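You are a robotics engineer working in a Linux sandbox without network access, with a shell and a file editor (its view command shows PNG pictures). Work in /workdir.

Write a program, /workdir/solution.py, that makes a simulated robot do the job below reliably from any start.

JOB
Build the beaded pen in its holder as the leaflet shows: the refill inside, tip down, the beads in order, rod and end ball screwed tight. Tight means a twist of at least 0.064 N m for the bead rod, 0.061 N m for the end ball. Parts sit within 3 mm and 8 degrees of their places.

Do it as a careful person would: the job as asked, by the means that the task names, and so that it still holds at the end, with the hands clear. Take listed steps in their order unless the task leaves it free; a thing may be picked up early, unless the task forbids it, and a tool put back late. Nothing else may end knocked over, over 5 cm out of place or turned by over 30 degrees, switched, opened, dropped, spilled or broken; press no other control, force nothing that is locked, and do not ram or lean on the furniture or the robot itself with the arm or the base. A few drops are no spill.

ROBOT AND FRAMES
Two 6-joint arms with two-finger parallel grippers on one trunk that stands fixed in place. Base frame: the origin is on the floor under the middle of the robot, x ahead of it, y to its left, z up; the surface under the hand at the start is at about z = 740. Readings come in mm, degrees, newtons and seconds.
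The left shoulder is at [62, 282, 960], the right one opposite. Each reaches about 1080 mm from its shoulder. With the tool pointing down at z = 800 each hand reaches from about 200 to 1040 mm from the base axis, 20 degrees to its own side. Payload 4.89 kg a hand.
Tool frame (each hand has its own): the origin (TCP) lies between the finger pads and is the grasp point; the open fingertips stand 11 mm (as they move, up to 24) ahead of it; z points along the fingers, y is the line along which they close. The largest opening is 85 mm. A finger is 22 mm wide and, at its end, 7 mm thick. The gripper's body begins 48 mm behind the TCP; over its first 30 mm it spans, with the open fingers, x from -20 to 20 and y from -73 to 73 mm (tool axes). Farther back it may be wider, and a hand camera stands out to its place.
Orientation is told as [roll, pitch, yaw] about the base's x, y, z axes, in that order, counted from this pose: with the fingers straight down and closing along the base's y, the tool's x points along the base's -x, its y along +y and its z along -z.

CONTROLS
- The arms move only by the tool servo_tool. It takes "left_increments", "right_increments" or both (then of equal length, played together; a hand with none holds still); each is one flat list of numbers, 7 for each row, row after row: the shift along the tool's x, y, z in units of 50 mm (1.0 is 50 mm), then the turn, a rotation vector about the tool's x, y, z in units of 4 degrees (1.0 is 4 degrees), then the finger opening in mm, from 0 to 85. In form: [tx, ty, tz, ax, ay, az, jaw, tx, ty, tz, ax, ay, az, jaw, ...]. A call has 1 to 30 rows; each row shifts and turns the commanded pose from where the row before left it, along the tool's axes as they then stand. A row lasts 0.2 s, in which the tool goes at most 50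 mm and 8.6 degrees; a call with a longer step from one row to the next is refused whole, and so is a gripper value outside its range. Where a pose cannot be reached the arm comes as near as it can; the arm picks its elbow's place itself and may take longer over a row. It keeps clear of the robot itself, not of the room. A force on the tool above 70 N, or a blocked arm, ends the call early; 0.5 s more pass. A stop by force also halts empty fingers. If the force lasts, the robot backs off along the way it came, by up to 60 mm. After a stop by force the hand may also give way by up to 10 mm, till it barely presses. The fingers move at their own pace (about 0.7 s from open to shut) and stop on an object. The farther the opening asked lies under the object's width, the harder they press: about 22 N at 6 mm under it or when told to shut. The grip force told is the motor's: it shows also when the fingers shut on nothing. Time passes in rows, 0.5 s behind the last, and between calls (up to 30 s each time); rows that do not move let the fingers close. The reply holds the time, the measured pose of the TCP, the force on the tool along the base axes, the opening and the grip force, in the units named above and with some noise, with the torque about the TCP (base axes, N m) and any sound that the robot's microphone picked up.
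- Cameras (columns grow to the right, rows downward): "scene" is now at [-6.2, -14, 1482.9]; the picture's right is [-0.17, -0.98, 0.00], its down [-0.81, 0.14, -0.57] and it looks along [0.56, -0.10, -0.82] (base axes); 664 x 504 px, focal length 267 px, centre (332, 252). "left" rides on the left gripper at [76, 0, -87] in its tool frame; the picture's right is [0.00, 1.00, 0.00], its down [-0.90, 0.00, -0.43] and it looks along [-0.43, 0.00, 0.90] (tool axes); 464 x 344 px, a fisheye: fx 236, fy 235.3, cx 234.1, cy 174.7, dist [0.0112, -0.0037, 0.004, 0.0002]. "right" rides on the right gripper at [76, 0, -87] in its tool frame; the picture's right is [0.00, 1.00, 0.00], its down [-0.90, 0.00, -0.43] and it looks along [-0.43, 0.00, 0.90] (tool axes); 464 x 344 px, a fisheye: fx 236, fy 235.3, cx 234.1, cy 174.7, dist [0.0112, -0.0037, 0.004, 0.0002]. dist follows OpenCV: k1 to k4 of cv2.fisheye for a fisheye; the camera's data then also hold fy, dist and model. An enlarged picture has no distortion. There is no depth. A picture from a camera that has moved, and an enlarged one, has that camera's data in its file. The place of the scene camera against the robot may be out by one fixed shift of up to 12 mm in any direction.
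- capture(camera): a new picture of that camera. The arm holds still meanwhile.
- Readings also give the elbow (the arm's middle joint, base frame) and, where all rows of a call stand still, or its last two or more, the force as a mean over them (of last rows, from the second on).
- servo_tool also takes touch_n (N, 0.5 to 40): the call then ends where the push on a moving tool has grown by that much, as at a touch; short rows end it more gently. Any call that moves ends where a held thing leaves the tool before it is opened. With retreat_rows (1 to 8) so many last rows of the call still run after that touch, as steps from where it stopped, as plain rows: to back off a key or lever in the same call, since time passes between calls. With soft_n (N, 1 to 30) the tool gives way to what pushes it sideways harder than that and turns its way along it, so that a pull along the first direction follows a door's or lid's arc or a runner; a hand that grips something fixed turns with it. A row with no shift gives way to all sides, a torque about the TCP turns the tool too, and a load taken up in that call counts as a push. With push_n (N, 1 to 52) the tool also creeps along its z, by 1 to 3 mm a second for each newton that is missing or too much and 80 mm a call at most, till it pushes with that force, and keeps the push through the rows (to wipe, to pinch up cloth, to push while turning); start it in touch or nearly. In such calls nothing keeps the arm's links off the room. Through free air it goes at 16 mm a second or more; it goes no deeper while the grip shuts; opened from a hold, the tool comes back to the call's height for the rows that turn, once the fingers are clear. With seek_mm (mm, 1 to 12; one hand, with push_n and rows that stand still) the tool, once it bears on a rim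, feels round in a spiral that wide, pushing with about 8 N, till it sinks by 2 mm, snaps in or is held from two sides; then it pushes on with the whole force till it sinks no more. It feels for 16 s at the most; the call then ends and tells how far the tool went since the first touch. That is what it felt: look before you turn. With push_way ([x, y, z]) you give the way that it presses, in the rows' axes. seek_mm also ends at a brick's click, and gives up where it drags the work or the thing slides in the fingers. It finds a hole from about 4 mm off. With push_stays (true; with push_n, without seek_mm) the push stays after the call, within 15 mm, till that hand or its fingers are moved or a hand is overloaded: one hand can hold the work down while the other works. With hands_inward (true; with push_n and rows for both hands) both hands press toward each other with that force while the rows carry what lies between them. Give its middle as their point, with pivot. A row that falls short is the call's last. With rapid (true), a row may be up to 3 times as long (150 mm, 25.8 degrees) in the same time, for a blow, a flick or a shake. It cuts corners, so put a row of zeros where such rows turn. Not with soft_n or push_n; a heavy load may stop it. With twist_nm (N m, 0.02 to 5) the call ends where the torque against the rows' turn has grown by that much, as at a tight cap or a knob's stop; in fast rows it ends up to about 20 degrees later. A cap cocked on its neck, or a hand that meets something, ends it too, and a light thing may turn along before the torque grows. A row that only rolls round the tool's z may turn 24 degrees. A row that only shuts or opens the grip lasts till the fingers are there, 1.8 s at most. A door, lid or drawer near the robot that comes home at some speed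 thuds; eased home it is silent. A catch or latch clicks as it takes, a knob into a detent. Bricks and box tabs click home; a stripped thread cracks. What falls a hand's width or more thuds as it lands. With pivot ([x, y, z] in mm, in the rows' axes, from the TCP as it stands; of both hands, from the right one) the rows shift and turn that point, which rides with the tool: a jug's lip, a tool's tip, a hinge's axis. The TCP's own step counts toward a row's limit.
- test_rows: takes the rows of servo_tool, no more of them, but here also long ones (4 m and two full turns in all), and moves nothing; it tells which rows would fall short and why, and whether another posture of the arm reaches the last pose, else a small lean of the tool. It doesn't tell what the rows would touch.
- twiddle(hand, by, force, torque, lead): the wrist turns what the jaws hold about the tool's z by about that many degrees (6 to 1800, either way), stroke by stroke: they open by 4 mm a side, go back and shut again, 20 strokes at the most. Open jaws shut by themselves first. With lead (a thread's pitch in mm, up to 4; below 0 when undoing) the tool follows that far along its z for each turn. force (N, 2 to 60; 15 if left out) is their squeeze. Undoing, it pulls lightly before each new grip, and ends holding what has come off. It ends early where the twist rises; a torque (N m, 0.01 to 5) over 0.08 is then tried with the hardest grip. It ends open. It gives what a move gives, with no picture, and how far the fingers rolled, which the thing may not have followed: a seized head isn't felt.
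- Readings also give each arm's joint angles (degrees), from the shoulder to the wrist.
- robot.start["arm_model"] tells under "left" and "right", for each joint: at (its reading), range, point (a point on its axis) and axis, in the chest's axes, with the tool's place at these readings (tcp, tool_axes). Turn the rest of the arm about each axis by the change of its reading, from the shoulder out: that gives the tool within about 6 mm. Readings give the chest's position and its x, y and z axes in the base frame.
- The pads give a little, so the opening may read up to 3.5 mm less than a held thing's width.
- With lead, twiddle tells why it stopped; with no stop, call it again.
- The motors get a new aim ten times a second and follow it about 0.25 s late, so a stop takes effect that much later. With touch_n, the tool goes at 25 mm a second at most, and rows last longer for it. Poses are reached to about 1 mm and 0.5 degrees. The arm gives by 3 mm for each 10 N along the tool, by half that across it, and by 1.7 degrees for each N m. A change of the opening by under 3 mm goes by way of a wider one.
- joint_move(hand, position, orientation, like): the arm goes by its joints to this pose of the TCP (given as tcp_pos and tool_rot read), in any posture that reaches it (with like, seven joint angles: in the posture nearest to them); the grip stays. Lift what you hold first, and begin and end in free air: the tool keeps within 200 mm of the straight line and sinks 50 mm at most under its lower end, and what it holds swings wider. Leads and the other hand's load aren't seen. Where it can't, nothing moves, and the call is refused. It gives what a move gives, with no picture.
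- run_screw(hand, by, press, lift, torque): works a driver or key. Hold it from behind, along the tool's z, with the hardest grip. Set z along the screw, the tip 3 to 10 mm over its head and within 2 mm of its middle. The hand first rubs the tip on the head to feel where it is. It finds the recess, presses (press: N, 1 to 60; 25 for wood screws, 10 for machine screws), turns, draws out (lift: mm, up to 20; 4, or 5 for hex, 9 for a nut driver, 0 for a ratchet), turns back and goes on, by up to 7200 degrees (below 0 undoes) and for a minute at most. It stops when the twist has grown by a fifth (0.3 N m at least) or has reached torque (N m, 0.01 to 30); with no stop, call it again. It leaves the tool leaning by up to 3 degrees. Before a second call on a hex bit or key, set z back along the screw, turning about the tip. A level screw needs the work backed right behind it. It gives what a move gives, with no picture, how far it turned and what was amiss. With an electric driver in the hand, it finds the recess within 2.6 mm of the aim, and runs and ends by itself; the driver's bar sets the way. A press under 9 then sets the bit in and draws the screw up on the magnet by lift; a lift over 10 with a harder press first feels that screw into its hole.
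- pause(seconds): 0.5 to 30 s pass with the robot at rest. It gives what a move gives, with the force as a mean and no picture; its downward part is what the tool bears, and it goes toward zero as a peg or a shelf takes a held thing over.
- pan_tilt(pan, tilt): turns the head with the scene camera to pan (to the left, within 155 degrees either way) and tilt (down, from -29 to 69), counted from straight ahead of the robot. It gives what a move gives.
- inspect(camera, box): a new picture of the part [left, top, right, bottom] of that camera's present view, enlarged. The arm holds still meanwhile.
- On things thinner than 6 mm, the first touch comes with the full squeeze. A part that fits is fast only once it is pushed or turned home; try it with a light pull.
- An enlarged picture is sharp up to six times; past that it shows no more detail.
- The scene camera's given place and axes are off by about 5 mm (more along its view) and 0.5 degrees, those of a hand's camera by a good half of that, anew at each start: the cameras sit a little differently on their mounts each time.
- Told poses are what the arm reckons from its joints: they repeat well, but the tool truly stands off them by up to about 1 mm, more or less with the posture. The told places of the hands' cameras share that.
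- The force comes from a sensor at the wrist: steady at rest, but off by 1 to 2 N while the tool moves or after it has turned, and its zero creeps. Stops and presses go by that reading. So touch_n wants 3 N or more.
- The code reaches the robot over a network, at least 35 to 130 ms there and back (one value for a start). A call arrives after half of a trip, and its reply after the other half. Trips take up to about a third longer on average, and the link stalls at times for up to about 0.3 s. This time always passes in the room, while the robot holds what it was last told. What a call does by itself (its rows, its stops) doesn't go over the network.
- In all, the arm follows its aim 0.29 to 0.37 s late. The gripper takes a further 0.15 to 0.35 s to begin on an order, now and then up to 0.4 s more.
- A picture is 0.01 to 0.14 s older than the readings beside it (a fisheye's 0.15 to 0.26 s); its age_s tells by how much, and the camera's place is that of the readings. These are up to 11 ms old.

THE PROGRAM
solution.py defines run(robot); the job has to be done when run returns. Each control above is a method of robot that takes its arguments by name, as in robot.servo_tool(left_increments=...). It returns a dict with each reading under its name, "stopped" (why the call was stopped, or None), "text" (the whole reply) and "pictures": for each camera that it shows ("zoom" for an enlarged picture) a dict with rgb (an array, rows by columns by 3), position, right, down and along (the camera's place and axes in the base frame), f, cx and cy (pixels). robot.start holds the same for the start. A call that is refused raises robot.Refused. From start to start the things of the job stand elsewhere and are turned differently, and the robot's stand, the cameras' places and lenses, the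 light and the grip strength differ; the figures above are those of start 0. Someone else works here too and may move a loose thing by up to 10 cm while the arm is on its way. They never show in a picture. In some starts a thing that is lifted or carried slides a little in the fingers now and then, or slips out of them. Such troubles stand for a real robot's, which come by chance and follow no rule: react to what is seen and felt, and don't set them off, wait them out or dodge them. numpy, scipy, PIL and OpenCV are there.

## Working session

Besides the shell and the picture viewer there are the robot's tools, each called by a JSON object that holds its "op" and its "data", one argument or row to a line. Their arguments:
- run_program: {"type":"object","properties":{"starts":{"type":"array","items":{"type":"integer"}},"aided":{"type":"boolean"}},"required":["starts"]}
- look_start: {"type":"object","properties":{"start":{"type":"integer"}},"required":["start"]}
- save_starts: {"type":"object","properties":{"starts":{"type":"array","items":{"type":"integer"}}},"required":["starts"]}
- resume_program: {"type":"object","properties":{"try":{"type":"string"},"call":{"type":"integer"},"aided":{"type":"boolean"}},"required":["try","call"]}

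Start 0 reads:
time_s: 0.0
left_tcp_pos: [609.6, 293.2, 1102.1]
left_tool_rot: [0.0, 0.0, 0.0]
left_force: [0.0, 0.0, 0.0]
left_ft_torque: [0.0, 0.0, 0.0]
left_gripper_width: 85.1
left_finger_force: 0.0
left_joint angles: [-0.8, 7.8, 0.0, 87.6, 95.4, 90.0, -0.8]
left_elbow: [117.8, 413.9, 1381.1]
right_tcp_pos: [603.5, -287.0, 1095.9]
right_tool_rot: [0.0, 0.0, 0.0]
right_force: [0.0, 0.0, 0.0]
right_ft_torque: [0.0, 0.0, 0.0]
right_gripper_width: 85.1
right_finger_force: 0.2
right_joint angles: [-0.1, 7.2, 0.0, 89.2, 96.4, 90.0, -0.1]
right_elbow: [113.8, -413.0, 1382.0]
chest position: [0.0, 0.1, 959.9]
chest axes: [[1.0, 0.0, 0.0], [0.0, 1.0, 0.0], [0.0, 0.0, 1.0]]
head pan, tilt: [-10.0, 55.1]
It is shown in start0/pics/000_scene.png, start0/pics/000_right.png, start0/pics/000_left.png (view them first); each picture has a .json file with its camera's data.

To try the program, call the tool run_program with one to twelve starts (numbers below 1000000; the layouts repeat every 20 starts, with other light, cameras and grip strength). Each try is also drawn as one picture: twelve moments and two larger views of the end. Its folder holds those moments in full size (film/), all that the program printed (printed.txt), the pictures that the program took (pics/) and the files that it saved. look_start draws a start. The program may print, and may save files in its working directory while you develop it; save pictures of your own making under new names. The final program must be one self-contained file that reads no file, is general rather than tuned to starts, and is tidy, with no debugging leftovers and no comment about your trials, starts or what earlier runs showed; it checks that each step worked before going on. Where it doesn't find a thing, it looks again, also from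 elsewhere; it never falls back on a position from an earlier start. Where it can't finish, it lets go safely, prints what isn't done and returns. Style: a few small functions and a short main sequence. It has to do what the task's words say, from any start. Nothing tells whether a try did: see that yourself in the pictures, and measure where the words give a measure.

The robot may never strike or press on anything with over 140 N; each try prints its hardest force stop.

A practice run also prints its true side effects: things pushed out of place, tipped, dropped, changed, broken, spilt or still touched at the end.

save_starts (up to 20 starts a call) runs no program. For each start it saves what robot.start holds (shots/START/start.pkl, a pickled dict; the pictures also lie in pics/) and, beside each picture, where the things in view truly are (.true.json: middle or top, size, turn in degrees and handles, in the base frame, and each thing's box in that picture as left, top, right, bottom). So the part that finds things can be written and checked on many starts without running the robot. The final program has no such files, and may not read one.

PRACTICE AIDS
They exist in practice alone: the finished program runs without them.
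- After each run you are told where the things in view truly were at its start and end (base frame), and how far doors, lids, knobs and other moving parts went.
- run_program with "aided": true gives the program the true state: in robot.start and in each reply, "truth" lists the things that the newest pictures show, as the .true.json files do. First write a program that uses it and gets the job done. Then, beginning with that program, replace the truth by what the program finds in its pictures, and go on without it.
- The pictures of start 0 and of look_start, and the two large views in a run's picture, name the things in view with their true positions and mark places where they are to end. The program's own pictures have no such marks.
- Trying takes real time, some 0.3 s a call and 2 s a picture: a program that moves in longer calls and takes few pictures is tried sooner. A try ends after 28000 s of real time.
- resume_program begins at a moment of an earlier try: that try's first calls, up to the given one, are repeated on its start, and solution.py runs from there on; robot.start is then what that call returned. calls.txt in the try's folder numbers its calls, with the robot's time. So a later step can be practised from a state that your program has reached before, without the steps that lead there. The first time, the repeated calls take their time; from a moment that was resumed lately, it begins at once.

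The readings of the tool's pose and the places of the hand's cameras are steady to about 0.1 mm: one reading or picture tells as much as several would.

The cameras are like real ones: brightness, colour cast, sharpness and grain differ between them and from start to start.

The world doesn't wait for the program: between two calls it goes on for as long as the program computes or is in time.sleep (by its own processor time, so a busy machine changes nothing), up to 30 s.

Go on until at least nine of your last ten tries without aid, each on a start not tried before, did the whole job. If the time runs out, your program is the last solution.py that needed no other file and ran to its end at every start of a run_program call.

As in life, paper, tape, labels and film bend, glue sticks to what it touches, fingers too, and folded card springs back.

```bash
cd /workdir; ls -laR . | head -50; cat start0/pics/*.json; nproc; free -g; python3 -c "import cv2, scipy, numpy; print(cv2.__version__, scipy.__version__, numpy.__version__)"
```

```text
.:
total 16
drwxr-xr-x  4 agent agent 4096 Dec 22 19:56 .
drwxr-xr-x 22 root  root  4096 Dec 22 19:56 ..
drwxr-xr-x  2 agent agent 4096 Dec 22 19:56 pics
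drwxr-xr-x  3 agent agent 4096 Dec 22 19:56 start0

./pics:
total 8
drwxr-xr-x 2 agent agent 4096 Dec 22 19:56 .
drwxr-xr-x 4 agent agent 4096 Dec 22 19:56 ..

./start0:
total 12
drwxr-xr-x 3 agent agent 4096 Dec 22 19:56 .
drwxr-xr-x 4 agent agent 4096 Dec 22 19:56 ..
drwxr-xr-x 2 agent agent 4096 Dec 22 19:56 pics

./start0/pics:
total 908
drwxr-xr-x 2 agent agent   4096 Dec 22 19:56 .
drwxr-xr-x 3 agent agent   4096 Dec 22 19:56 ..
-rw-r--r-- 1 agent agent    265 Jan  1  1970 000_left.json
-rw-r--r-- 1 agent agent 232946 Jan  1  1970 000_left.png
-rw-r--r-- 1 agent agent    269 Jan  1  1970 000_right.json
-rw-r--r-- 1 agent agent 260138 Jan  1  1970 000_right.png
-rw-r--r-- 1 agent agent    196 Jan  1  1970 000_scene.json
-rw-r--r-- 1 agent agent 411703 Jan  1  1970 000_scene.png
{"position": [533.0, 291.9, 1188.2], "right": [0.0008, 1.0, 0.0003], "down": [0.9018, -0.0009, 0.4321], "along": [0.4321, 0.0, -0.9018], "f": 236.0, "cx": 234.1, "cy": 174.7, "fy": 235.3, "dist": [0.0112, -0.0037, 0.004, 0.0002], "model": "fisheye", "age_s": 0.172}{"position": [526.5, -287.5, 1181.9], "right": [0.0005, 1.0, 0.0006], "down": [0.9014, -0.0007, 0.4329], "along": [0.4329, 0.0002, -0.9014], "f": 236.0, "cx": 234.1, "cy": 174.7, "fy": 235.3, "dist": [0.0112, -0.0037, 0.004, 0.0002], "model": "fisheye", "age_s": 0.248}{"position": [-6.2, -14.0, 1482.9], "right": [-0.1735, -0.9848, 0.0], "down": [-0.8072, 0.1422, -0.5729], "along": [0.5642, -0.0994, -0.8197], "f": 267.0, "cx": 332.0, "cy": 252.0, "age_s": 0.047}2
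               total        used        free      shared  buff/cache   available
Mem:               3           0           3           0           0           3
Swap:              0           0           0
4.12.0 1.16.1 2.3.5
```

View /workdir/start0/pics/000_scene.png

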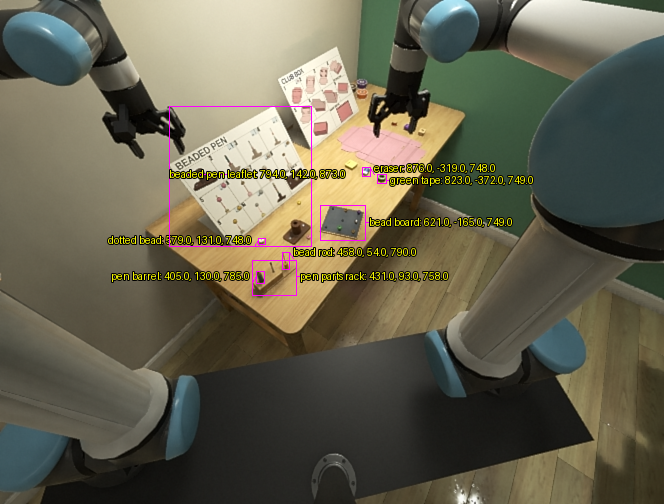

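View /workdir/start0/pics/000_right.png

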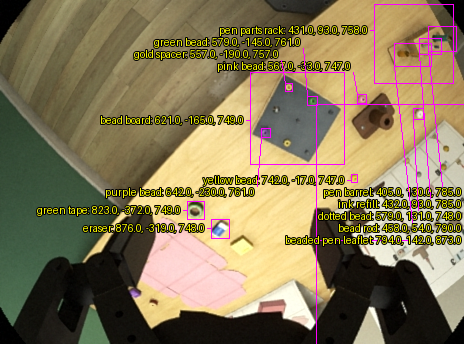

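View /workdir/start0/pics/000_left.png

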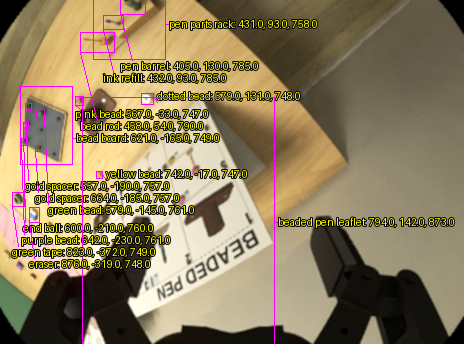

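{"op": "save_starts", "data": {
  "starts": [0,1,2,3,4,5,6,7,8,9,10,11,12,13,14,15,16,17,18,19]
}}

```text
shots/0: start.pkl, pics/000_scene.true.json, pics/000_right.true.json, pics/000_left.true.json
shots/1: start.pkl, pics/000_scene.true.json, pics/000_right.true.json, pics/000_left.true.json
shots/2: start.pkl, pics/000_scene.true.json, pics/000_right.true.json, pics/000_left.true.json
shots/3: start.pkl, pics/000_scene.true.json, pics/000_right.true.json, pics/000_left.true.json
shots/4: start.pkl, pics/000_scene.true.json, pics/000_right.true.json, pics/000_left.true.json
shots/5: start.pkl, pics/000_scene.true.json, pics/000_right.true.json, pics/000_left.true.json
shots/6: start.pkl, pics/000_scene.true.json, pics/000_right.true.json, pics/000_left.true.json
shots/7: start.pkl, pics/000_scene.true.json, pics/000_right.true.json, pics/000_left.true.json
shots/8: start.pkl, pics/000_scene.true.json, pics/000_right.true.json, pics/000_left.true.json
shots/9: start.pkl, pics/000_scene.true.json, pics/000_right.true.json, pics/000_left.true.json
shots/10: start.pkl, pics/000_scene.true.json, pics/000_right.true.json, pics/000_left.true.json
shots/11: start.pkl, pics/000_scene.true.json, pics/000_right.true.json, pics/000_left.true.json
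shots/12: start.pkl, pics/000_scene.true.json, pics/000_right.true.json, pics/000_left.true.json
shots/13: start.pkl, pics/000_scene.true.json, pics/000_right.true.json, pics/000_left.true.json
shots/14: start.pkl, pics/000_scene.true.json, pics/000_right.true.json, pics/000_left.true.json
shots/15: start.pkl, pics/000_scene.true.json, pics/000_right.true.json, pics/000_left.true.json
shots/16: start.pkl, pics/000_scene.true.json, pics/000_right.true.json, pics/000_left.true.json
shots/17: start.pkl, pics/000_scene.true.json, pics/000_right.true.json, pics/000_left.true.json
shots/18: start.pkl, pics/000_scene.true.json, pics/000_right.true.json, pics/000_left.true.json
shots/19: start.pkl, pics/000_scene.true.json, pics/000_right.true.json, pics/000_left.true.json
```

{"op": "look_start", "data": {
  "start": 1
}}

```text
time_s: 0.0
left_tcp_pos: [545.6, 129.0, 1009.8]
left_tool_rot: [0.0, 0.0, 0.0]
left_force: [0.0, 0.0, 0.0]
left_ft_torque: [0.0, 0.0, 0.0]
left_gripper_width: 85.0
left_finger_force: 0.0
left_joint angles: [17.2, 10.7, 0.0, 98.0, 108.7, 90.0, 17.3]
left_elbow: [133.1, 389.8, 1377.9]
right_tcp_pos: [696.1, -370.0, 1061.5]
right_tool_rot: [0.0, 0.1, 0.1]
right_force: [0.0, 0.0, 0.0]
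right_ft_torque: [0.0, 0.0, 0.0]
right_gripper_width: 85.0
right_finger_force: 0.1
right_joint angles: [-7.6, 18.8, 0.0, 79.9, 98.5, 90.0, -7.7]
right_elbow: [196.0, -431.0, 1362.0]
chest position: [0.1, -0.0, 959.8]
chest axes: [[1.0, 0.0, 0.0], [0.0, 1.0, 0.0], [0.0, 0.0, 1.0]]
head pan, tilt: [-5.7, 52.3]
pictures: runs/002_start1/pics/000_scene.png, runs/002_start1/pics/000_right.png, runs/002_start1/pics/000_left.png
```

```bash
cd /workdir; cat shots/0/pics/000_right.true.json; echo; cat shots/0/pics/000_scene.true.json; echo; python3 -c "
import pickle
d=pickle.load(open('shots/0/start.pkl','rb'))
for k,v in d.items():
    if k!='pictures': print(k, v)
for k,v in d['pictures'].items():
    print(k, {a:(b if a!='rgb' else b.shape) for a,b in v.items()})
"
```

```text
{"time_s": 0.0, "things": [{"name": "pen barrel", "centre": [405.0, 130.0, 785.0], "size": [13.0, 15.0, 79.0], "yaw": -55.0, "tilt": 0, "foot_top_z": [746.0, 825.0], "box": [428, 26, 456, 51]}, {"name": "ink refill", "centre": [432.0, 93.0, 785.0], "size": [6.0, 6.0, 78.0], "yaw": -55.0, "tilt": 2, "foot_top_z": [746.0, 824.0], "box": [419, 38, 441, 54]}, {"name": "pink bead", "centre": [567.0, -33.0, 747.0], "size": [16.0, 16.0, 14.0], "yaw": 28.0, "tilt": 0, "foot_top_z": [740.0, 754.0], "box": [357, 94, 366, 103]}, {"name": "gold spacer", "centre": [557.0, -190.0, 757.0], "size": [13.0, 13.0, 6.0], "yaw": -26.0, "tilt": 0, "foot_top_z": [754.0, 760.0], "box": [285, 83, 292, 91]}, {"name": "dotted bead", "centre": [579.0, 131.0, 748.0], "size": [19.0, 19.0, 16.0], "yaw": 146.0, "tilt": 0, "foot_top_z": [740.0, 756.0], "box": [413, 108, 423, 119]}, {"name": "gold spacer", "centre": [664.0, -185.0, 757.0], "size": [13.0, 13.0, 6.0], "yaw": -26.0, "tilt": 0, "foot_top_z": [754.0, 760.0]}, {"name": "yellow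 bead", "centre": [742.0, -17.0, 747.0], "size": [16.0, 16.0, 14.0], "yaw": -17.0, "tilt": 0, "foot_top_z": [740.0, 754.0], "box": [351, 174, 357, 182]}, {"name": "bead rod", "centre": [458.0, 54.0, 790.0], "size": [14.0, 14.0, 88.0], "yaw": -55.0, "tilt": 0, "foot_top_z": [746.0, 834.0], "box": [394, 43, 431, 66]}, {"name": "end ball", "centre": [600.0, -210.0, 760.0], "size": [13.0, 13.0, 12.0], "yaw": -26.0, "tilt": 0, "foot_top_z": [754.0, 766.0]}, {"name": "purple bead", "centre": [642.0, -230.0, 761.0], "size": [16.0, 16.0, 14.0], "yaw": -26.0, "tilt": 0, "foot_top_z": [754.0, 768.0], "box": [261, 128, 270, 137]}, {"name": "green bead", "centre": [579.0, -145.0, 761.0], "size": [16.0, 16.0, 14.0], "yaw": -26.0, "tilt": 0, "foot_top_z": [754.0, 768.0], "box": [307, 96, 317, 105]}, {"name": "beaded pen leaflet", "centre": [794.0, 142.0, 873.0], "size": [420.0, 193.0, 265.0], "yaw": -48.0, "tilt": 0, "foot_top_z": [740.0, 1005.0], "box": [316, 104, 504, 346]}, {"name": "bead board", "centre": [621.0, -165.0, 749.0], "size": [135.0, 140.0, 18.0], "yaw": -26.0, "tilt": 0, "foot_top_z": [740.0, 758.0], "box": [250, 72, 344, 164]}, {"name": "green tape", "centre": [823.0, -372.0, 749.0], "size": [36.0, 36.0, 18.0], "yaw": -155.0, "tilt": 0, "foot_top_z": [740.0, 758.0], "box": [187, 201, 204, 219]}, {"name": "pen parts rack", "centre": [431.0, 93.0, 758.0], "size": [140.0, 44.0, 36.0], "yaw": -55.0, "tilt": 0, "foot_top_z": [740.0, 776.0], "box": [374, 4, 453, 83]}, {"name": "eraser", "centre": [876.0, -319.0, 748.0], "size": [42.0, 22.0, 16.0], "yaw": -37.0, "tilt": 0, "foot_top_z": [740.0, 756.0], "box": [211, 219, 229, 238]}]}
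{"time_s": 0.0, "things": [{"name": "pen barrel", "centre": [405.0, 130.0, 785.0], "size": [13.0, 15.0, 79.0], "yaw": -55.0, "tilt": 0, "foot_top_z": [746.0, 825.0], "box": [256, 271, 264, 283]}, {"name": "ink refill", "centre": [432.0, 93.0, 785.0], "size": [6.0, 6.0, 78.0], "yaw": -55.0, "tilt": 2, "foot_top_z": [746.0, 824.0]}, {"name": "pink bead", "centre": [567.0, -33.0, 747.0], "size": [16.0, 16.0, 14.0], "yaw": 28.0, "tilt": 0, "foot_top_z": [740.0, 754.0]}, {"name": "gold spacer", "centre": [557.0, -190.0, 757.0], "size": [13.0, 13.0, 6.0], "yaw": -26.0, "tilt": 0, "foot_top_z": [754.0, 760.0]}, {"name": "dotted bead", "centre": [579.0, 131.0, 748.0], "size": [19.0, 19.0, 16.0], "yaw": 146.0, "tilt": 0, "foot_top_z": [740.0, 756.0], "box": [258, 238, 265, 244]}, {"name": "gold spacer", "centre": [664.0, -185.0, 757.0], "size": [13.0, 13.0, 6.0], "yaw": -26.0, "tilt": 0, "foot_top_z": [754.0, 760.0]}, {"name": "yellow bead", "centre": [742.0, -17.0, 747.0], "size": [16.0, 16.0, 14.0], "yaw": -17.0, "tilt": 0, "foot_top_z": [740.0, 754.0]}, {"name": "bead rod", "centre": [458.0, 54.0, 790.0], "size": [14.0, 14.0, 88.0], "yaw": -55.0, "tilt": 0, "foot_top_z": [746.0, 834.0], "box": [282, 252, 289, 269]}, {"name": "end ball", "centre": [600.0, -210.0, 760.0], "size": [13.0, 13.0, 12.0], "yaw": -26.0, "tilt": 0, "foot_top_z": [754.0, 766.0]}, {"name": "purple bead", "centre": [642.0, -230.0, 761.0], "size": [16.0, 16.0, 14.0], "yaw": -26.0, "tilt": 0, "foot_top_z": [754.0, 768.0]}, {"name": "green bead", "centre": [579.0, -145.0, 761.0], "size": [16.0, 16.0, 14.0], "yaw": -26.0, "tilt": 0, "foot_top_z": [754.0, 768.0]}, {"name": "beaded pen leaflet", "centre": [794.0, 142.0, 873.0], "size": [420.0, 193.0, 265.0], "yaw": -48.0, "tilt": 0, "foot_top_z": [740.0, 1005.0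], "box": [169, 106, 311, 246]}, {"name": "bead board", "centre": [621.0, -165.0, 749.0], "size": [135.0, 140.0, 18.0], "yaw": -26.0, "tilt": 0, "foot_top_z": [740.0, 758.0], "box": [320, 205, 365, 240]}, {"name": "green tape", "centre": [823.0, -372.0, 749.0], "size": [36.0, 36.0, 18.0], "yaw": -155.0, "tilt": 0, "foot_top_z": [740.0, 758.0], "box": [377, 174, 386, 183]}, {"name": "pen parts rack", "centre": [431.0, 93.0, 758.0], "size": [140.0, 44.0, 36.0], "yaw": -55.0, "tilt": 0, "foot_top_z": [740.0, 776.0], "box": [252, 260, 296, 295]}, {"name": "eraser", "centre": [876.0, -319.0, 748.0], "size": [42.0, 22.0, 16.0], "yaw": -37.0, "tilt": 0, "foot_top_z": [740.0, 756.0], "box": [362, 167, 370, 176]}]}
stopped None
text time_s: 0.0
left_tcp_pos: [609.6, 293.2, 1102.1]
left_tool_rot: [0.0, 0.0, 0.0]
left_force: [0.0, 0.0, 0.0]
left_ft_torque: [0.0, 0.0, 0.0]
left_gripper_width: 85.1
left_finger_force: 0.0
left_joint angles: [-0.8, 7.8, 0.0, 87.6, 95.4, 90.0, -0.8]
left_elbow: [117.8, 413.9, 1381.1]
right_tcp_pos: [603.5, -287.0, 1095.9]
right_tool_rot: [0.0, 0.0, 0.0]
right_force: [0.0, 0.0, 0.0]
right_ft_torque: [0.0, 0.0, 0.0]
right_gripper_width: 85.1
right_finger_force: 0.2
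right_joint angles: [-0.1, 7.2, 0.0, 89.2, 96.4, 90.0, -0.1]
right_elbow: [113.8, -413.0, 1382.0]
chest position: [0.0, 0.1, 959.9]
chest axes: [[1.0, 0.0, 0.0], [0.0, 1.0, 0.0], [0.0, 0.0, 1.0]]
head pan, tilt: [-10.0, 55.1]
time_s 0.0
left_tcp_pos [609.6, 293.2, 1102.1]
left_tool_rot [0.0, 0.0, 0.0]
left_force [0.0, 0.0, 0.0]
left_ft_torque [0.0, 0.0, 0.0]
left_gripper_width 85.1
left_finger_force 0.0
left_joint angles [-0.8, 7.8, 0.0, 87.6, 95.4, 90.0, -0.8]
left_elbow [117.8, 413.9, 1381.1]
right_tcp_pos [603.5, -287.0, 1095.9]
right_tool_rot [0.0, 0.0, 0.0]
right_force [0.0, 0.0, 0.0]
right_ft_torque [0.0, 0.0, 0.0]
right_gripper_width 85.1
right_finger_force 0.2
right_joint angles [-0.1, 7.2, 0.0, 89.2, 96.4, 90.0, -0.1]
right_elbow [113.8, -413.0, 1382.0]
chest position [0.0, 0.1, 959.9]
chest axes [[1.0, 0.0, 0.0], [0.0, 1.0, 0.0], [0.0, 0.0, 1.0]]
head pan, tilt [-10.0, 55.1]
arm_model {'left': {'at': [-0.76, 7.77, 0.0, 87.65, 95.42, 90.0, -0.77], 'range': [[-170.0, 170.0], [-95.0, 112.0], [0.0, 0.0], [2.0, 164.0], [-66.0, 273.0], [-170.0, 170.0], [-175.0, 175.0]], 'point': [[60.0, 420.0, 0.0], [61.8, 282.0, 0.0], [61.8, 282.0, 0.0], [117.5, 413.8, 421.1], [507.8, 419.0, 384.1], [509.4, 292.0, 384.1], [609.4, 293.3, 284.1]], 'axis': [[0.0, 0.0, -1.0], [-0.0134, 0.9999, 0.0], [0.0, 0.0, 0.0], [-0.0134, 0.9999, 0.0], [0.0134, -0.9999, 0.0], [0.9999, 0.0134, 0.0001], [-0.0001, 0.0001, 1.0]], 'slides': [False, False, False, False, False, False, False], 'tcp': [609.5, 293.3, 142.1], 'tool_axes': [[-1.0, 0.0001, -0.0001], [0.0001, 1.0, -0.0001], [0.0001, -0.0001, -1.0]]}, 'right': {'at': [-0.1, 7.24, 0.0, 89.15, 96.44, 89.99, -0.11], 'range': [[-170.0, 170.0], [-95.0, 112.0], [0.0, 0.0], [2.0, 164.0], [-66.0, 273.0], [-170.0, 170.0], [-175.0, 175.0]], 'point': [[60.0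, -420.0, 0.0], [60.3, -282.0, 0.0], [60.3, -282.0, 0.0], [113.6, -413.1, 421.6], [503.1, -413.8, 378.0], [503.4, -286.8, 378.0], [603.5, -287.0, 278.0]], 'axis': [[0.0, 0.0, 1.0], [0.0018, 1.0, 0.0], [0.0, 0.0, 0.0], [0.0018, 1.0, 0.0], [-0.0018, -1.0, 0.0], [-1.0, 0.0018, -0.0008], [0.0008, 0.0002, -1.0]], 'slides': [False, False, False, False, False, False, False], 'tcp': [603.6, -286.9, 136.0], 'tool_axes': [[-1.0, -0.0001, -0.0008], [-0.0001, 1.0, 0.0002], [0.0008, 0.0002, -1.0]]}}
scene {'position': array([  -6.2,  -14. , 1482.9]), 'right': array([-0.1735, -0.9848,  0.    ]), 'down': array([-0.8072,  0.1422, -0.5729]), 'along': array([ 0.5642, -0.0994, -0.8197]), 'f': 267.0, 'cx': 332.0, 'cy': 252.0, 'age_s': 0.047, 'rgb': (504, 664, 3)}
right {'position': array([ 526.5, -287.5, 1181.9]), 'right': array([5.e-04, 1.e+00, 6.e-04]), 'down': array([ 9.014e-01, -7.000e-04,  4.329e-01]), 'along': array([ 4.329e-01,  2.000e-04, -9.014e-01]), 'f': 236.0, 'cx': 234.1, 'cy': 174.7, 'fy': 235.3, 'dist': array([ 0.0112, -0.0037,  0.004 ,  0.0002]), 'model': 'fisheye', 'age_s': 0.248, 'rgb': (344, 464, 3)}
left {'position': array([ 533. ,  291.9, 1188.2]), 'right': array([8.e-04, 1.e+00, 3.e-04]), 'down': array([ 9.018e-01, -9.000e-04,  4.321e-01]), 'along': array([ 0.4321,  0.    , -0.9018]), 'f': 236.0, 'cx': 234.1, 'cy': 174.7, 'fy': 235.3, 'dist': array([ 0.0112, -0.0037,  0.004 ,  0.0002]), 'model': 'fisheye', 'age_s': 0.172, 'rgb': (344, 464, 3)}
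```

```bash
cd /workdir; python3 -c "
from PIL import Image
for part in range(2):
    W=Image.new('RGB',(4*500,3*380))
    for i in range(10):
        s=part*10+i
        im=Image.open(f'shots/{s}/pics/000_scene.png').convert('RGB').crop((100,0,600,380))
        W.paste(im,((i%4)*500,(i//4)*380))
    W.save(f'pics/mont{part}.png')
"
```

```text
(no output)
```

View /workdir/pics/mont0.png

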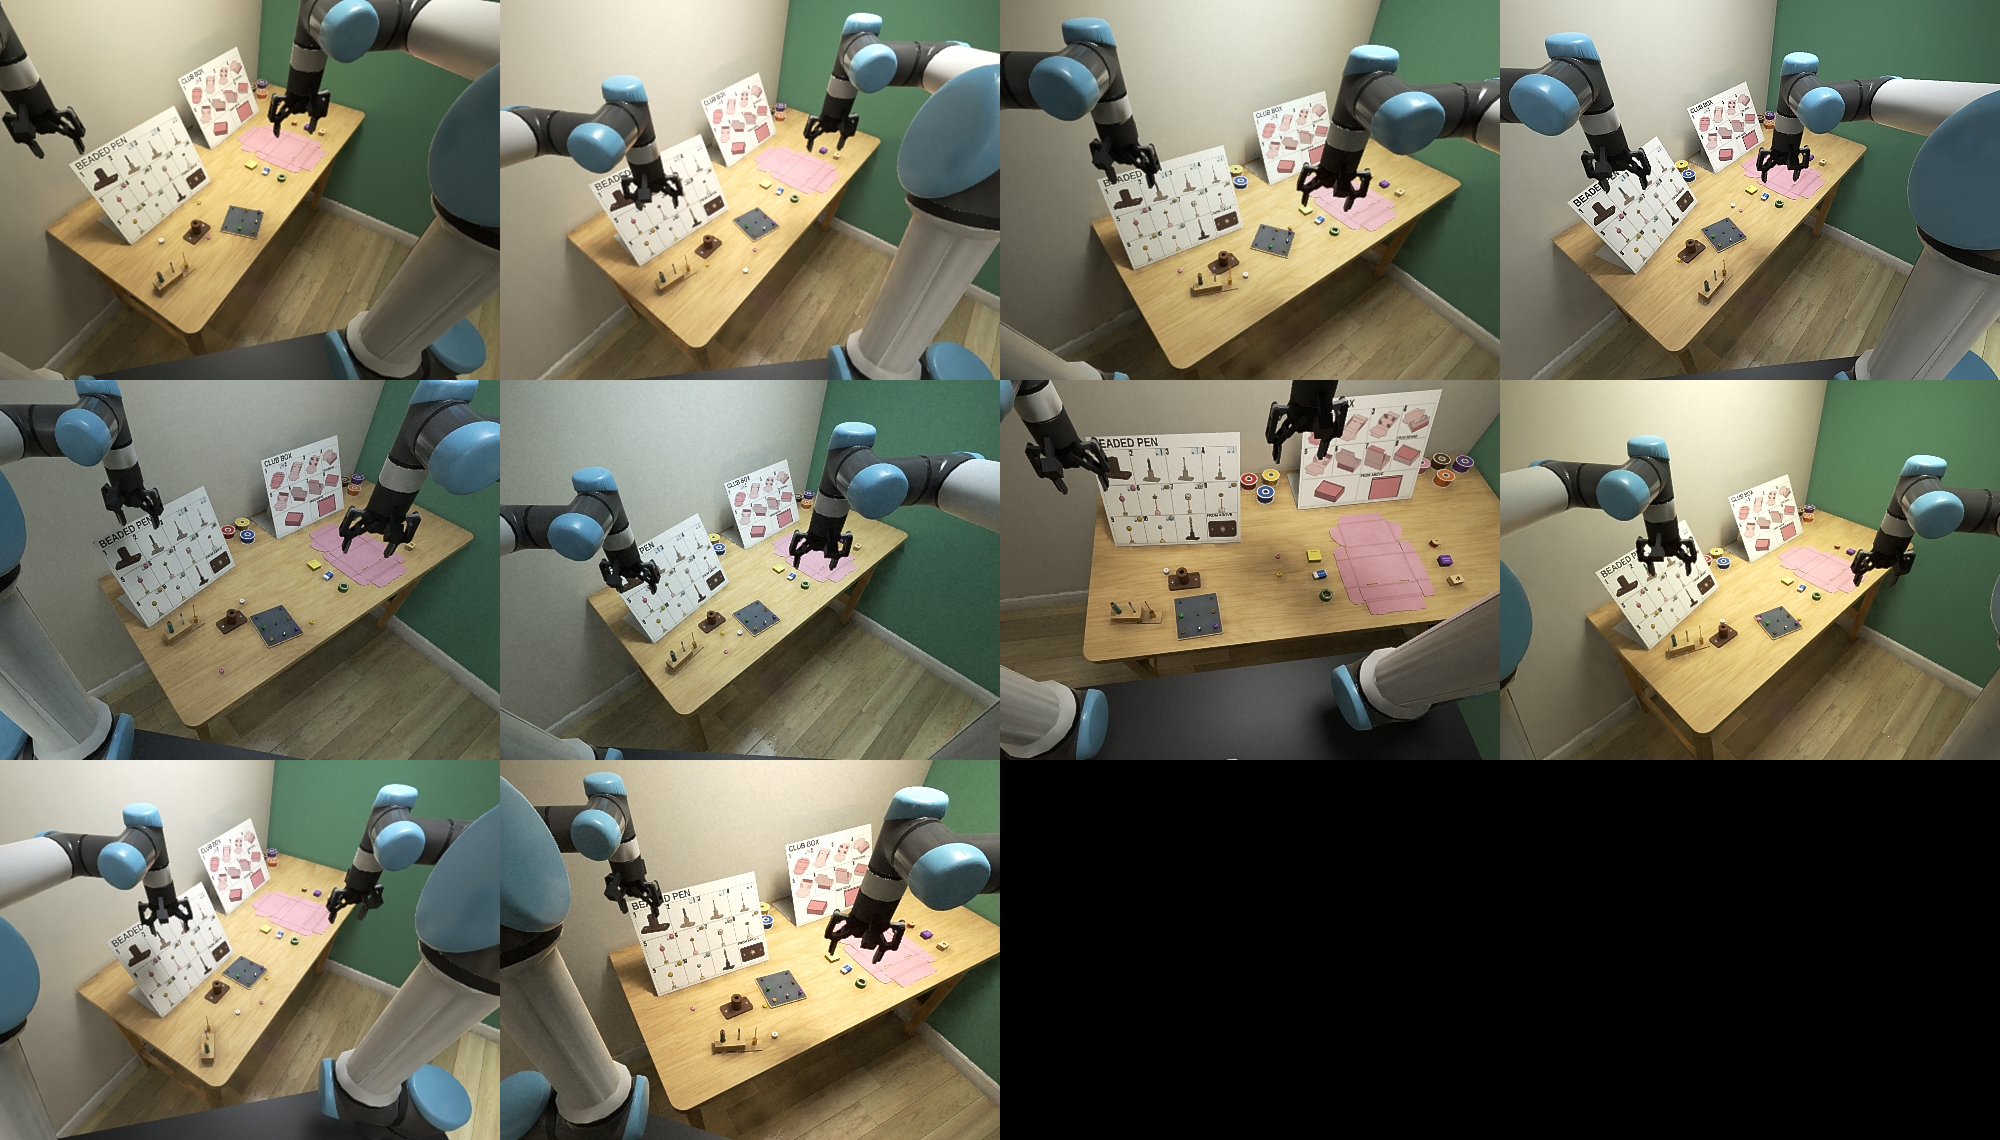

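```bash
cd /workdir; python3 -c "
import json,pickle
for s in range(20):
    T={}
    for c in ['scene','left','right']:
        for t in json.load(open(f'shots/{s}/pics/000_{c}.true.json'))['things']:
            T[(t['name'],tuple(t['centre']))]=t
    d=pickle.load(open(f'shots/{s}/start.pkl','rb'))
    print(s, d['left_tcp_pos'], d['right_tcp_pos'], d['head pan, tilt'])
    print('   '+'; '.join('%s %d,%d,%d y%d'%(k[0].replace(' bead','').replace('pen ','').replace('beaded ',''),*k[1],T[k]['yaw']) for k in sorted(T)))
"
```

```text
0 [609.6, 293.2, 1102.1] [603.5, -287.0, 1095.9] [-10.0, 55.1]
   bead board 621,-165,749 y-26; bead rod 458,54,790 y-55; leaflet 794,142,873 y-48; dotted 579,131,748 y146; end ball 600,-210,760 y-26; eraser 876,-319,748 y-37; gold spacer 557,-190,757 y-26; gold spacer 664,-185,757 y-26; green 579,-145,761 y-26; green tape 823,-372,749 y-155; ink refill 432,93,785 y-55; barrel 405,130,785 y-55; parts rack 431,93,758 y-55; pink 567,-33,747 y28; purple 642,-230,761 y-26; yellow 742,-17,747 y-17
1 [545.6, 129.0, 1009.8] [696.1, -370.0, 1061.5] [-5.7, 52.3]Traceback (most recent call last):
  File "<string>", line 10, in <module>
    print('   '+'; '.join('%s %d,%d,%d y%d'%(k[0].replace(' bead','').replace('pen ','').replace('beaded ',''),*k[1],T[k]['yaw']) for k in sorted(T)))
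                ~~~~~~~~~^^^^^^^^^^^^^^^^^^^^^^^^^^^^^^^^^^^^^^^^^^^^^^^^^^^^^^^^^^^^^^^^^^^^^^^^^^^^^^^^^^^^^^^^^^^^^^^^^^^^^^^^^^^^^^^^^^^^^^^^^^^^
  File "<string>", line 10, in <genexpr>
    print('   '+'; '.join('%s %d,%d,%d y%d'%(k[0].replace(' bead','').replace('pen ','').replace('beaded ',''),*k[1],T[k]['yaw']) for k in sorted(T)))
                                                                                                                     ~~~~^^^^^^^
KeyError: 'yaw'
```

```bash
cd /workdir; python3 -c "
import json,pickle
for s in range(20):
    T={}
    for c in ['scene','left','right']:
        for t in json.load(open(f'shots/{s}/pics/000_{c}.true.json'))['things']:
            T[(t['name'],tuple(t.get('centre',t.get('top',[0,0,0]))))]=t
    d=pickle.load(open(f'shots/{s}/start.pkl','rb'))
    print(s, d['left_tcp_pos'], d['right_tcp_pos'], d['head pan, tilt'])
    print('   '+'; '.join('%s %d,%d,%d y%s'%(k[0].replace(' bead','').replace('pen ','').replace('beaded ',''),*k[1],T[k].get('yaw')) for k in sorted(T) if any(w in k[0] for w in ['board','rod','leaf','dotted','rack','pink b','yellow b','holder'])))
    if s==1: print([t for t in T.values() if 'yaw' not in t])
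"
cat > solution.py <<'E'
import numpy as np
def run(robot):
    robot.inspect(camera="scene", box=[160,100,320,250])
    robot.inspect(camera="scene", box=[170,110,280,200])
    robot.inspect(camera="scene", box=[200,160,310,250])
    robot.inspect(camera="scene", box=[240,195,380,300])
    r=robot.inspect(camera="right", box=[240,60,360,170])
    print(r.keys()); print(r['text']); print({k:(v if k!='rgb' else v.shape) for k,v in r['pictures']['zoom'].items()})
    robot.inspect(camera="left", box=[90,140,280,320])
E
```

```text
0 [609.6, 293.2, 1102.1] [603.5, -287.0, 1095.9] [-10.0, 55.1]
   bead board 621,-165,749 y-26.0; bead rod 458,54,790 y-55.0; leaflet 794,142,873 y-48.0; dotted 579,131,748 y146.0; parts rack 431,93,758 y-55.0; pink 567,-33,747 y28.0; yellow 742,-17,747 y-17.0
1 [545.6, 129.0, 1009.8] [696.1, -370.0, 1061.5] [-5.7, 52.3]
   bead board 700,-184,749 y-60.0; bead rod 503,80,790 y-55.0; leaflet 742,138,873 y-53.0; dotted 480,-114,748 y-173.0; parts rack 477,118,758 y-55.0; pink 568,-159,747 y4.0; yellow 519,16,747 y-29.0
[{'name': 'club box left front ear', 'centre': [881.0, -442.0, 741.0], 'handles': [[872.0, -465.0, 741.0]], 'moves': 'turns', 'axis': [-0.71, 0.71, 0.0], 'pivot': [901.0, -422.0, 741.0], 'now': -0.0, 'shut_open': [90.0, 0.0], 'box': [181, 192, 214, 219]}]
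2 [527.1, 349.0, 1099.8] [550.9, -105.9, 1077.4] [9.7, 49.0]
   bead board 742,-9,749 y-10.0; bead rod 524,113,790 y-67.0; leaflet 731,332,873 y-51.0; dotted 563,68,748 y114.0; parts rack 506,156,758 y-67.0; pink 545,284,747 y-141.0
3 [559.4, 207.1, 1079.0] [626.6, -218.8, 1026.4] [-5.9, 51.9]
   bead board 676,-47,749 y-62.0; bead rod 483,-35,790 y-41.0; leaflet 748,241,873 y-32.0; dotted 832,-100,748 y105.0; parts rack 447,-4,758 y-41.0; pink 800,-131,747 y-124.0; yellow 561,123,747 y-140.0
4 [628.7, 376.3, 1045.8] [573.4, -199.6, 1075.0] [9.9, 54.7]
   bead board 577,-35,749 y-55.0; bead rod 544,231,790 y-39.0; leaflet 723,343,873 y-34.0; dotted 657,91,748 y-107.0; parts rack 507,260,758 y-39.0; pink 378,111,747 y151.0; yellow 607,-153,747 y43.0
5 [530.2, 296.2, 1001.8] [582.2, -189.6, 1062.7] [2.9, 52.3]
   bead board 671,-56,749 y-51.0; bead rod 518,160,790 y-36.0; leaflet 754,263,873 y-36.0; dotted 586,5,748 y-163.0; parts rack 480,188,758 y-36.0; pink 503,50,747 y-165.0; yellow 583,70,747 y-39.0
6 [558.1, 253.7, 1038.9] [515.7, -219.5, 1095.4] [-7.1, 66.7]
   bead board 353,47,749 y-88.0; bead rod 367,177,790 y-96.0; leaflet 725,84,873 y-95.0; dotted 521,134,748 y-156.0; parts rack 372,224,758 y-96.0; pink 534,-229,747 y68.0; yellow 462,-220,747 y31.0
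7 [644.2, 173.7, 1065.4] [645.5, -377.5, 1030.6] [0.5, 46.1]
   bead board 783,-161,749 y-62.0; bead rod 673,117,790 y-68.0; leaflet 872,262,873 y-33.0; dotted 779,47,748 y171.0; parts rack 655,161,758 y-68.0; pink 784,-89,755 y-100.0; yellow 795,-245,747 y162.0
8 [644.2, 57.6, 1011.0] [580.0, -467.6, 1029.4] [-10.6, 54.9]
   bead board 686,-188,749 y-48.0; bead rod 436,-11,790 y-9.0; leaflet 731,55,873 y-48.0; dotted 491,-122,748 y135.0; parts rack 390,-4,758 y-9.0; pink 520,-216,747 y-97.0; yellow 633,-265,747 y111.0
9 [600.5, 472.3, 1017.5] [553.6, -88.4, 1048.9] [16.9, 52.7]
   bead board 690,65,749 y-54.0; bead rod 449,94,790 y-69.0; leaflet 747,352,873 y-48.0; dotted 494,44,748 y22.0; parts rack 432,138,758 y-69.0; pink 519,315,747 y-122.0; yellow 596,97,747 y172.0
10 [617.2, 342.0, 1023.4] [666.5, -335.8, 1033.2] [-3.7, 53.3]
   bead rod 474,54,790 y-22.0; leaflet 736,227,873 y-37.0; dotted 722,-155,748 y118.0; pink 737,36,748 y79.0; yellow 503,75,748 y-55.0
11 [608.4, 273.9, 1008.0] [638.5, -167.4, 1078.4] [-2.6, 59.0]
   bead board 486,-39,749 y-86.0; bead rod 417,80,790 y-75.0; leaflet 757,137,873 y-91.0; dotted 544,98,748 y-165.0; parts rack 405,125,758 y-75.0; pink 332,-149,747 y-124.0; yellow 329,-25,747 y30.0
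12 [708.9, 233.3, 999.1] [580.8, -432.7, 1008.1] [-12.0, 53.9]
   bead board 612,-230,749 y-36.0; bead rod 526,-29,790 y-36.0; leaflet 729,123,873 y-54.0; dotted 653,-38,748 y140.0; parts rack 488,-1,758 y-36.0; pink 422,-21,747 y-83.0; yellow 479,-181,747 y73.0
13 [471.9, -47.1, 1108.0] [406.1, -617.1, 1045.2] [-33.9, 53.5]
   bead board 455,-471,749 y-81.0; bead rod 489,-120,790 y-61.0; dotted 560,-355,748 y141.0; pink 348,-449,747 y90.0; yellow 343,-370,747 y-16.0
14 [669.7, 163.6, 1014.1] [588.4, -391.5, 1066.4] [-5.6, 51.6]
   bead board 621,-173,749 y-35.0; bead rod 435,-73,790 y-73.0; leaflet 708,153,873 y-40.0; dotted 624,19,748 y40.0; parts rack 422,-28,758 y-73.0; pink 742,-277,747 y97.0; yellow 803,-234,747 y18.0
15 [627.9, 262.5, 1013.0] [556.8, -248.7, 1097.6] [5.5, 50.7]
   bead board 686,-112,749 y-31.0; bead rod 499,168,790 y-32.0; leaflet 687,225,873 y-49.0; dotted 496,-117,748 y-97.0; parts rack 459,193,758 y-32.0; pink 674,-12,747 y-105.0; yellow 810,-39,748 y-49.0
16 [586.5, 167.2, 1069.0] [583.3, -203.3, 1097.4] [1.7, 50.3]
   bead board 740,-68,749 y-58.0; bead rod 487,40,790 y-81.0; leaflet 845,195,873 y-32.0; dotted 590,-54,748 y101.0; parts rack 480,87,758 y-81.0; pink 671,-161,747 y-128.0; yellow 546,-11,747 y88.0
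17 [569.2, 266.0, 1069.8] [545.3, -129.7, 1023.4] [2.2, 53.1]
   bead board 689,-40,749 y-75.0; bead rod 409,86,790 y-36.0; leaflet 703,268,873 y-47.0; dotted 560,139,756 y130.0; parts rack 371,114,758 y-36.0; pink 855,-36,748 y121.0; yellow 499,24,747 y79.0
18 [543.7, 134.9, 1070.3] [527.2, -343.1, 1039.7] [1.9, 53.3]
   bead board 685,-197,749 y-62.0; bead rod 509,35,790 y-59.0; leaflet 724,204,873 y-34.0; dotted 482,-132,748 y78.0; parts rack 485,75,758 y-59.0; pink 670,-18,747 y9.0; yellow 496,-58,747 y23.0
19 [607.7, 250.4, 1103.8] [509.7, -233.4, 1091.1] [-4.3, 48.6]
   bead board 737,-113,749 y-45.0; bead rod 498,35,790 y-76.0; leaflet 808,284,873 y-62.0; dotted 804,-47,748 y120.0; parts rack 486,81,758 y-76.0; pink 896,-70,747 y7.0; yellow 552,-60,747 y27.0
```

{"op": "run_program", "data": {
  "starts": [0],
  "aided": true
}}

```text
start 0: the program ran to its end; ended at 0 s after 6 calls; force stops 0; side effects: none; picture: runs/003_start0/film.png
truly, at the start (base frame, mm): pen barrel middle [405.0, 130.0, 785.0], turned -55.0 degrees; ink refill middle [432.0, 93.0, 785.0], turned -55.0 degrees; pink bead middle [567.0, -33.0, 747.0], turned 28.0 degrees; gold spacer middle [557.0, -190.0, 757.0], turned -26.0 degrees; dotted bead middle [579.0, 131.0, 748.0], turned 146.0 degrees; gold spacer middle [664.0, -185.0, 757.0], turned -26.0 degrees; yellow bead middle [742.0, -17.0, 747.0], turned -17.0 degrees; bead rod middle [458.0, 54.0, 790.0], turned -55.0 degrees; end ball middle [600.0, -210.0, 760.0], turned -26.0 degrees; purple bead middle [642.0, -230.0, 761.0], turned -26.0 degrees; green bead middle [579.0, -145.0, 761.0], turned -26.0 degrees; beaded pen leaflet middle [794.0, 142.0, 873.0], turned -48.0 degrees; bead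 board middle [621.0, -165.0, 749.0], turned -26.0 degrees; green tape middle [823.0, -372.0, 749.0], turned -155.0 degrees; pen parts rack middle [431.0, 93.0, 758.0], turned -55.0 degrees; eraser middle [876.0, -319.0, 748.0], turned -37.0 degrees
truly, at the end (base frame, mm): pen barrel middle [405.0, 130.0, 785.0], turned -55.0 degrees; ink refill middle [432.0, 93.0, 785.0], turned -55.0 degrees; pink bead middle [567.0, -33.0, 747.0], turned 28.0 degrees; gold spacer middle [557.0, -190.0, 757.0], turned -26.0 degrees; dotted bead middle [579.0, 131.0, 748.0], turned 146.0 degrees; gold spacer middle [664.0, -185.0, 757.0], turned -26.0 degrees; yellow bead middle [742.0, -17.0, 747.0], turned -17.0 degrees; bead rod middle [458.0, 54.0, 790.0], turned -55.0 degrees; end ball middle [600.0, -210.0, 760.0], turned -26.0 degrees; purple bead middle [642.0, -230.0, 761.0], turned -26.0 degrees; green bead middle [579.0, -145.0, 761.0], turned -26.0 degrees; beaded pen leaflet middle [794.0, 142.0, 873.0], turned -48.0 degrees; bead board middle [621.0, -165.0, 749.0], turned -26.0 degrees; green tape middle [823.0, -372.0, 749.0], turned -155.0 degrees; pen parts rack middle [431.0, 93.0, 758.0], turned -55.0 degrees; eraser middle [876.0, -319.0, 748.0], turned -37.0 degrees
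dict_keys(['stopped', 'text', '3.17 times; it has an f, cx and cy of its own', 'truth', 'pictures'])
3.17 times; it has an f, cx and cy of its own
{'position': array([ 526.5, -287.4, 1181.8]), 'right': array([5.e-04, 1.e+00, 8.e-04]), 'down': array([ 9.015e-01, -8.000e-04,  4.327e-01]), 'along': array([ 4.327e-01,  4.000e-04, -9.015e-01]), 'f': 747.3, 'cx': -19.0, 'cy': 459.9, 'age_s': 0.237, 'rgb': (464, 464, 3)}
```

```bash
cd /workdir; ls -R runs/003_start0; cat runs/003_start0/calls.txt; python3 -c "
from PIL import Image
import glob
fs=sorted(glob.glob('runs/003_start0/pics/*zoom*.png'))
W=Image.new('RGB',(2000,1330))
for i,f in enumerate(fs):
    im=Image.open(f); print(f,im.size); W.paste(im,((i%3)*666,(i//3)*666))
W.save('pics/m.png')"
```

```text
runs/003_start0:
calls.txt
film
film.png
pics
printed.txt
solution.py

runs/003_start0/film:
00_0s.png
01_0s.png
02_0s.png
03_0s.png
04_0s.png
05_0s.png
06_0s.png
07_0s.png
08_0s.png
09_0s.png
10_0s.png
11_0s.png

runs/003_start0/pics:
000_left.json
000_left.png
000_right.json
000_right.png
000_scene.json
000_scene.png
001_zoom.json
001_zoom.png
002_zoom.json
002_zoom.png
003_zoom.json
003_zoom.png
004_zoom.json
004_zoom.png
005_zoom.json
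005_zoom.png
006_zoom.json
006_zoom.png
1 0.1 s inspect
2 0.1 s inspect
3 0.2 s inspect
4 0.2 s inspect
5 0.3 s inspect
6 0.3 s inspect
runs/003_start0/pics/001_zoom.png (664, 504)
runs/003_start0/pics/002_zoom.png (664, 504)
runs/003_start0/pics/003_zoom.png (664, 504)
runs/003_start0/pics/004_zoom.png (664, 504)
runs/003_start0/pics/005_zoom.png (464, 464)
runs/003_start0/pics/006_zoom.png (464, 464)
```

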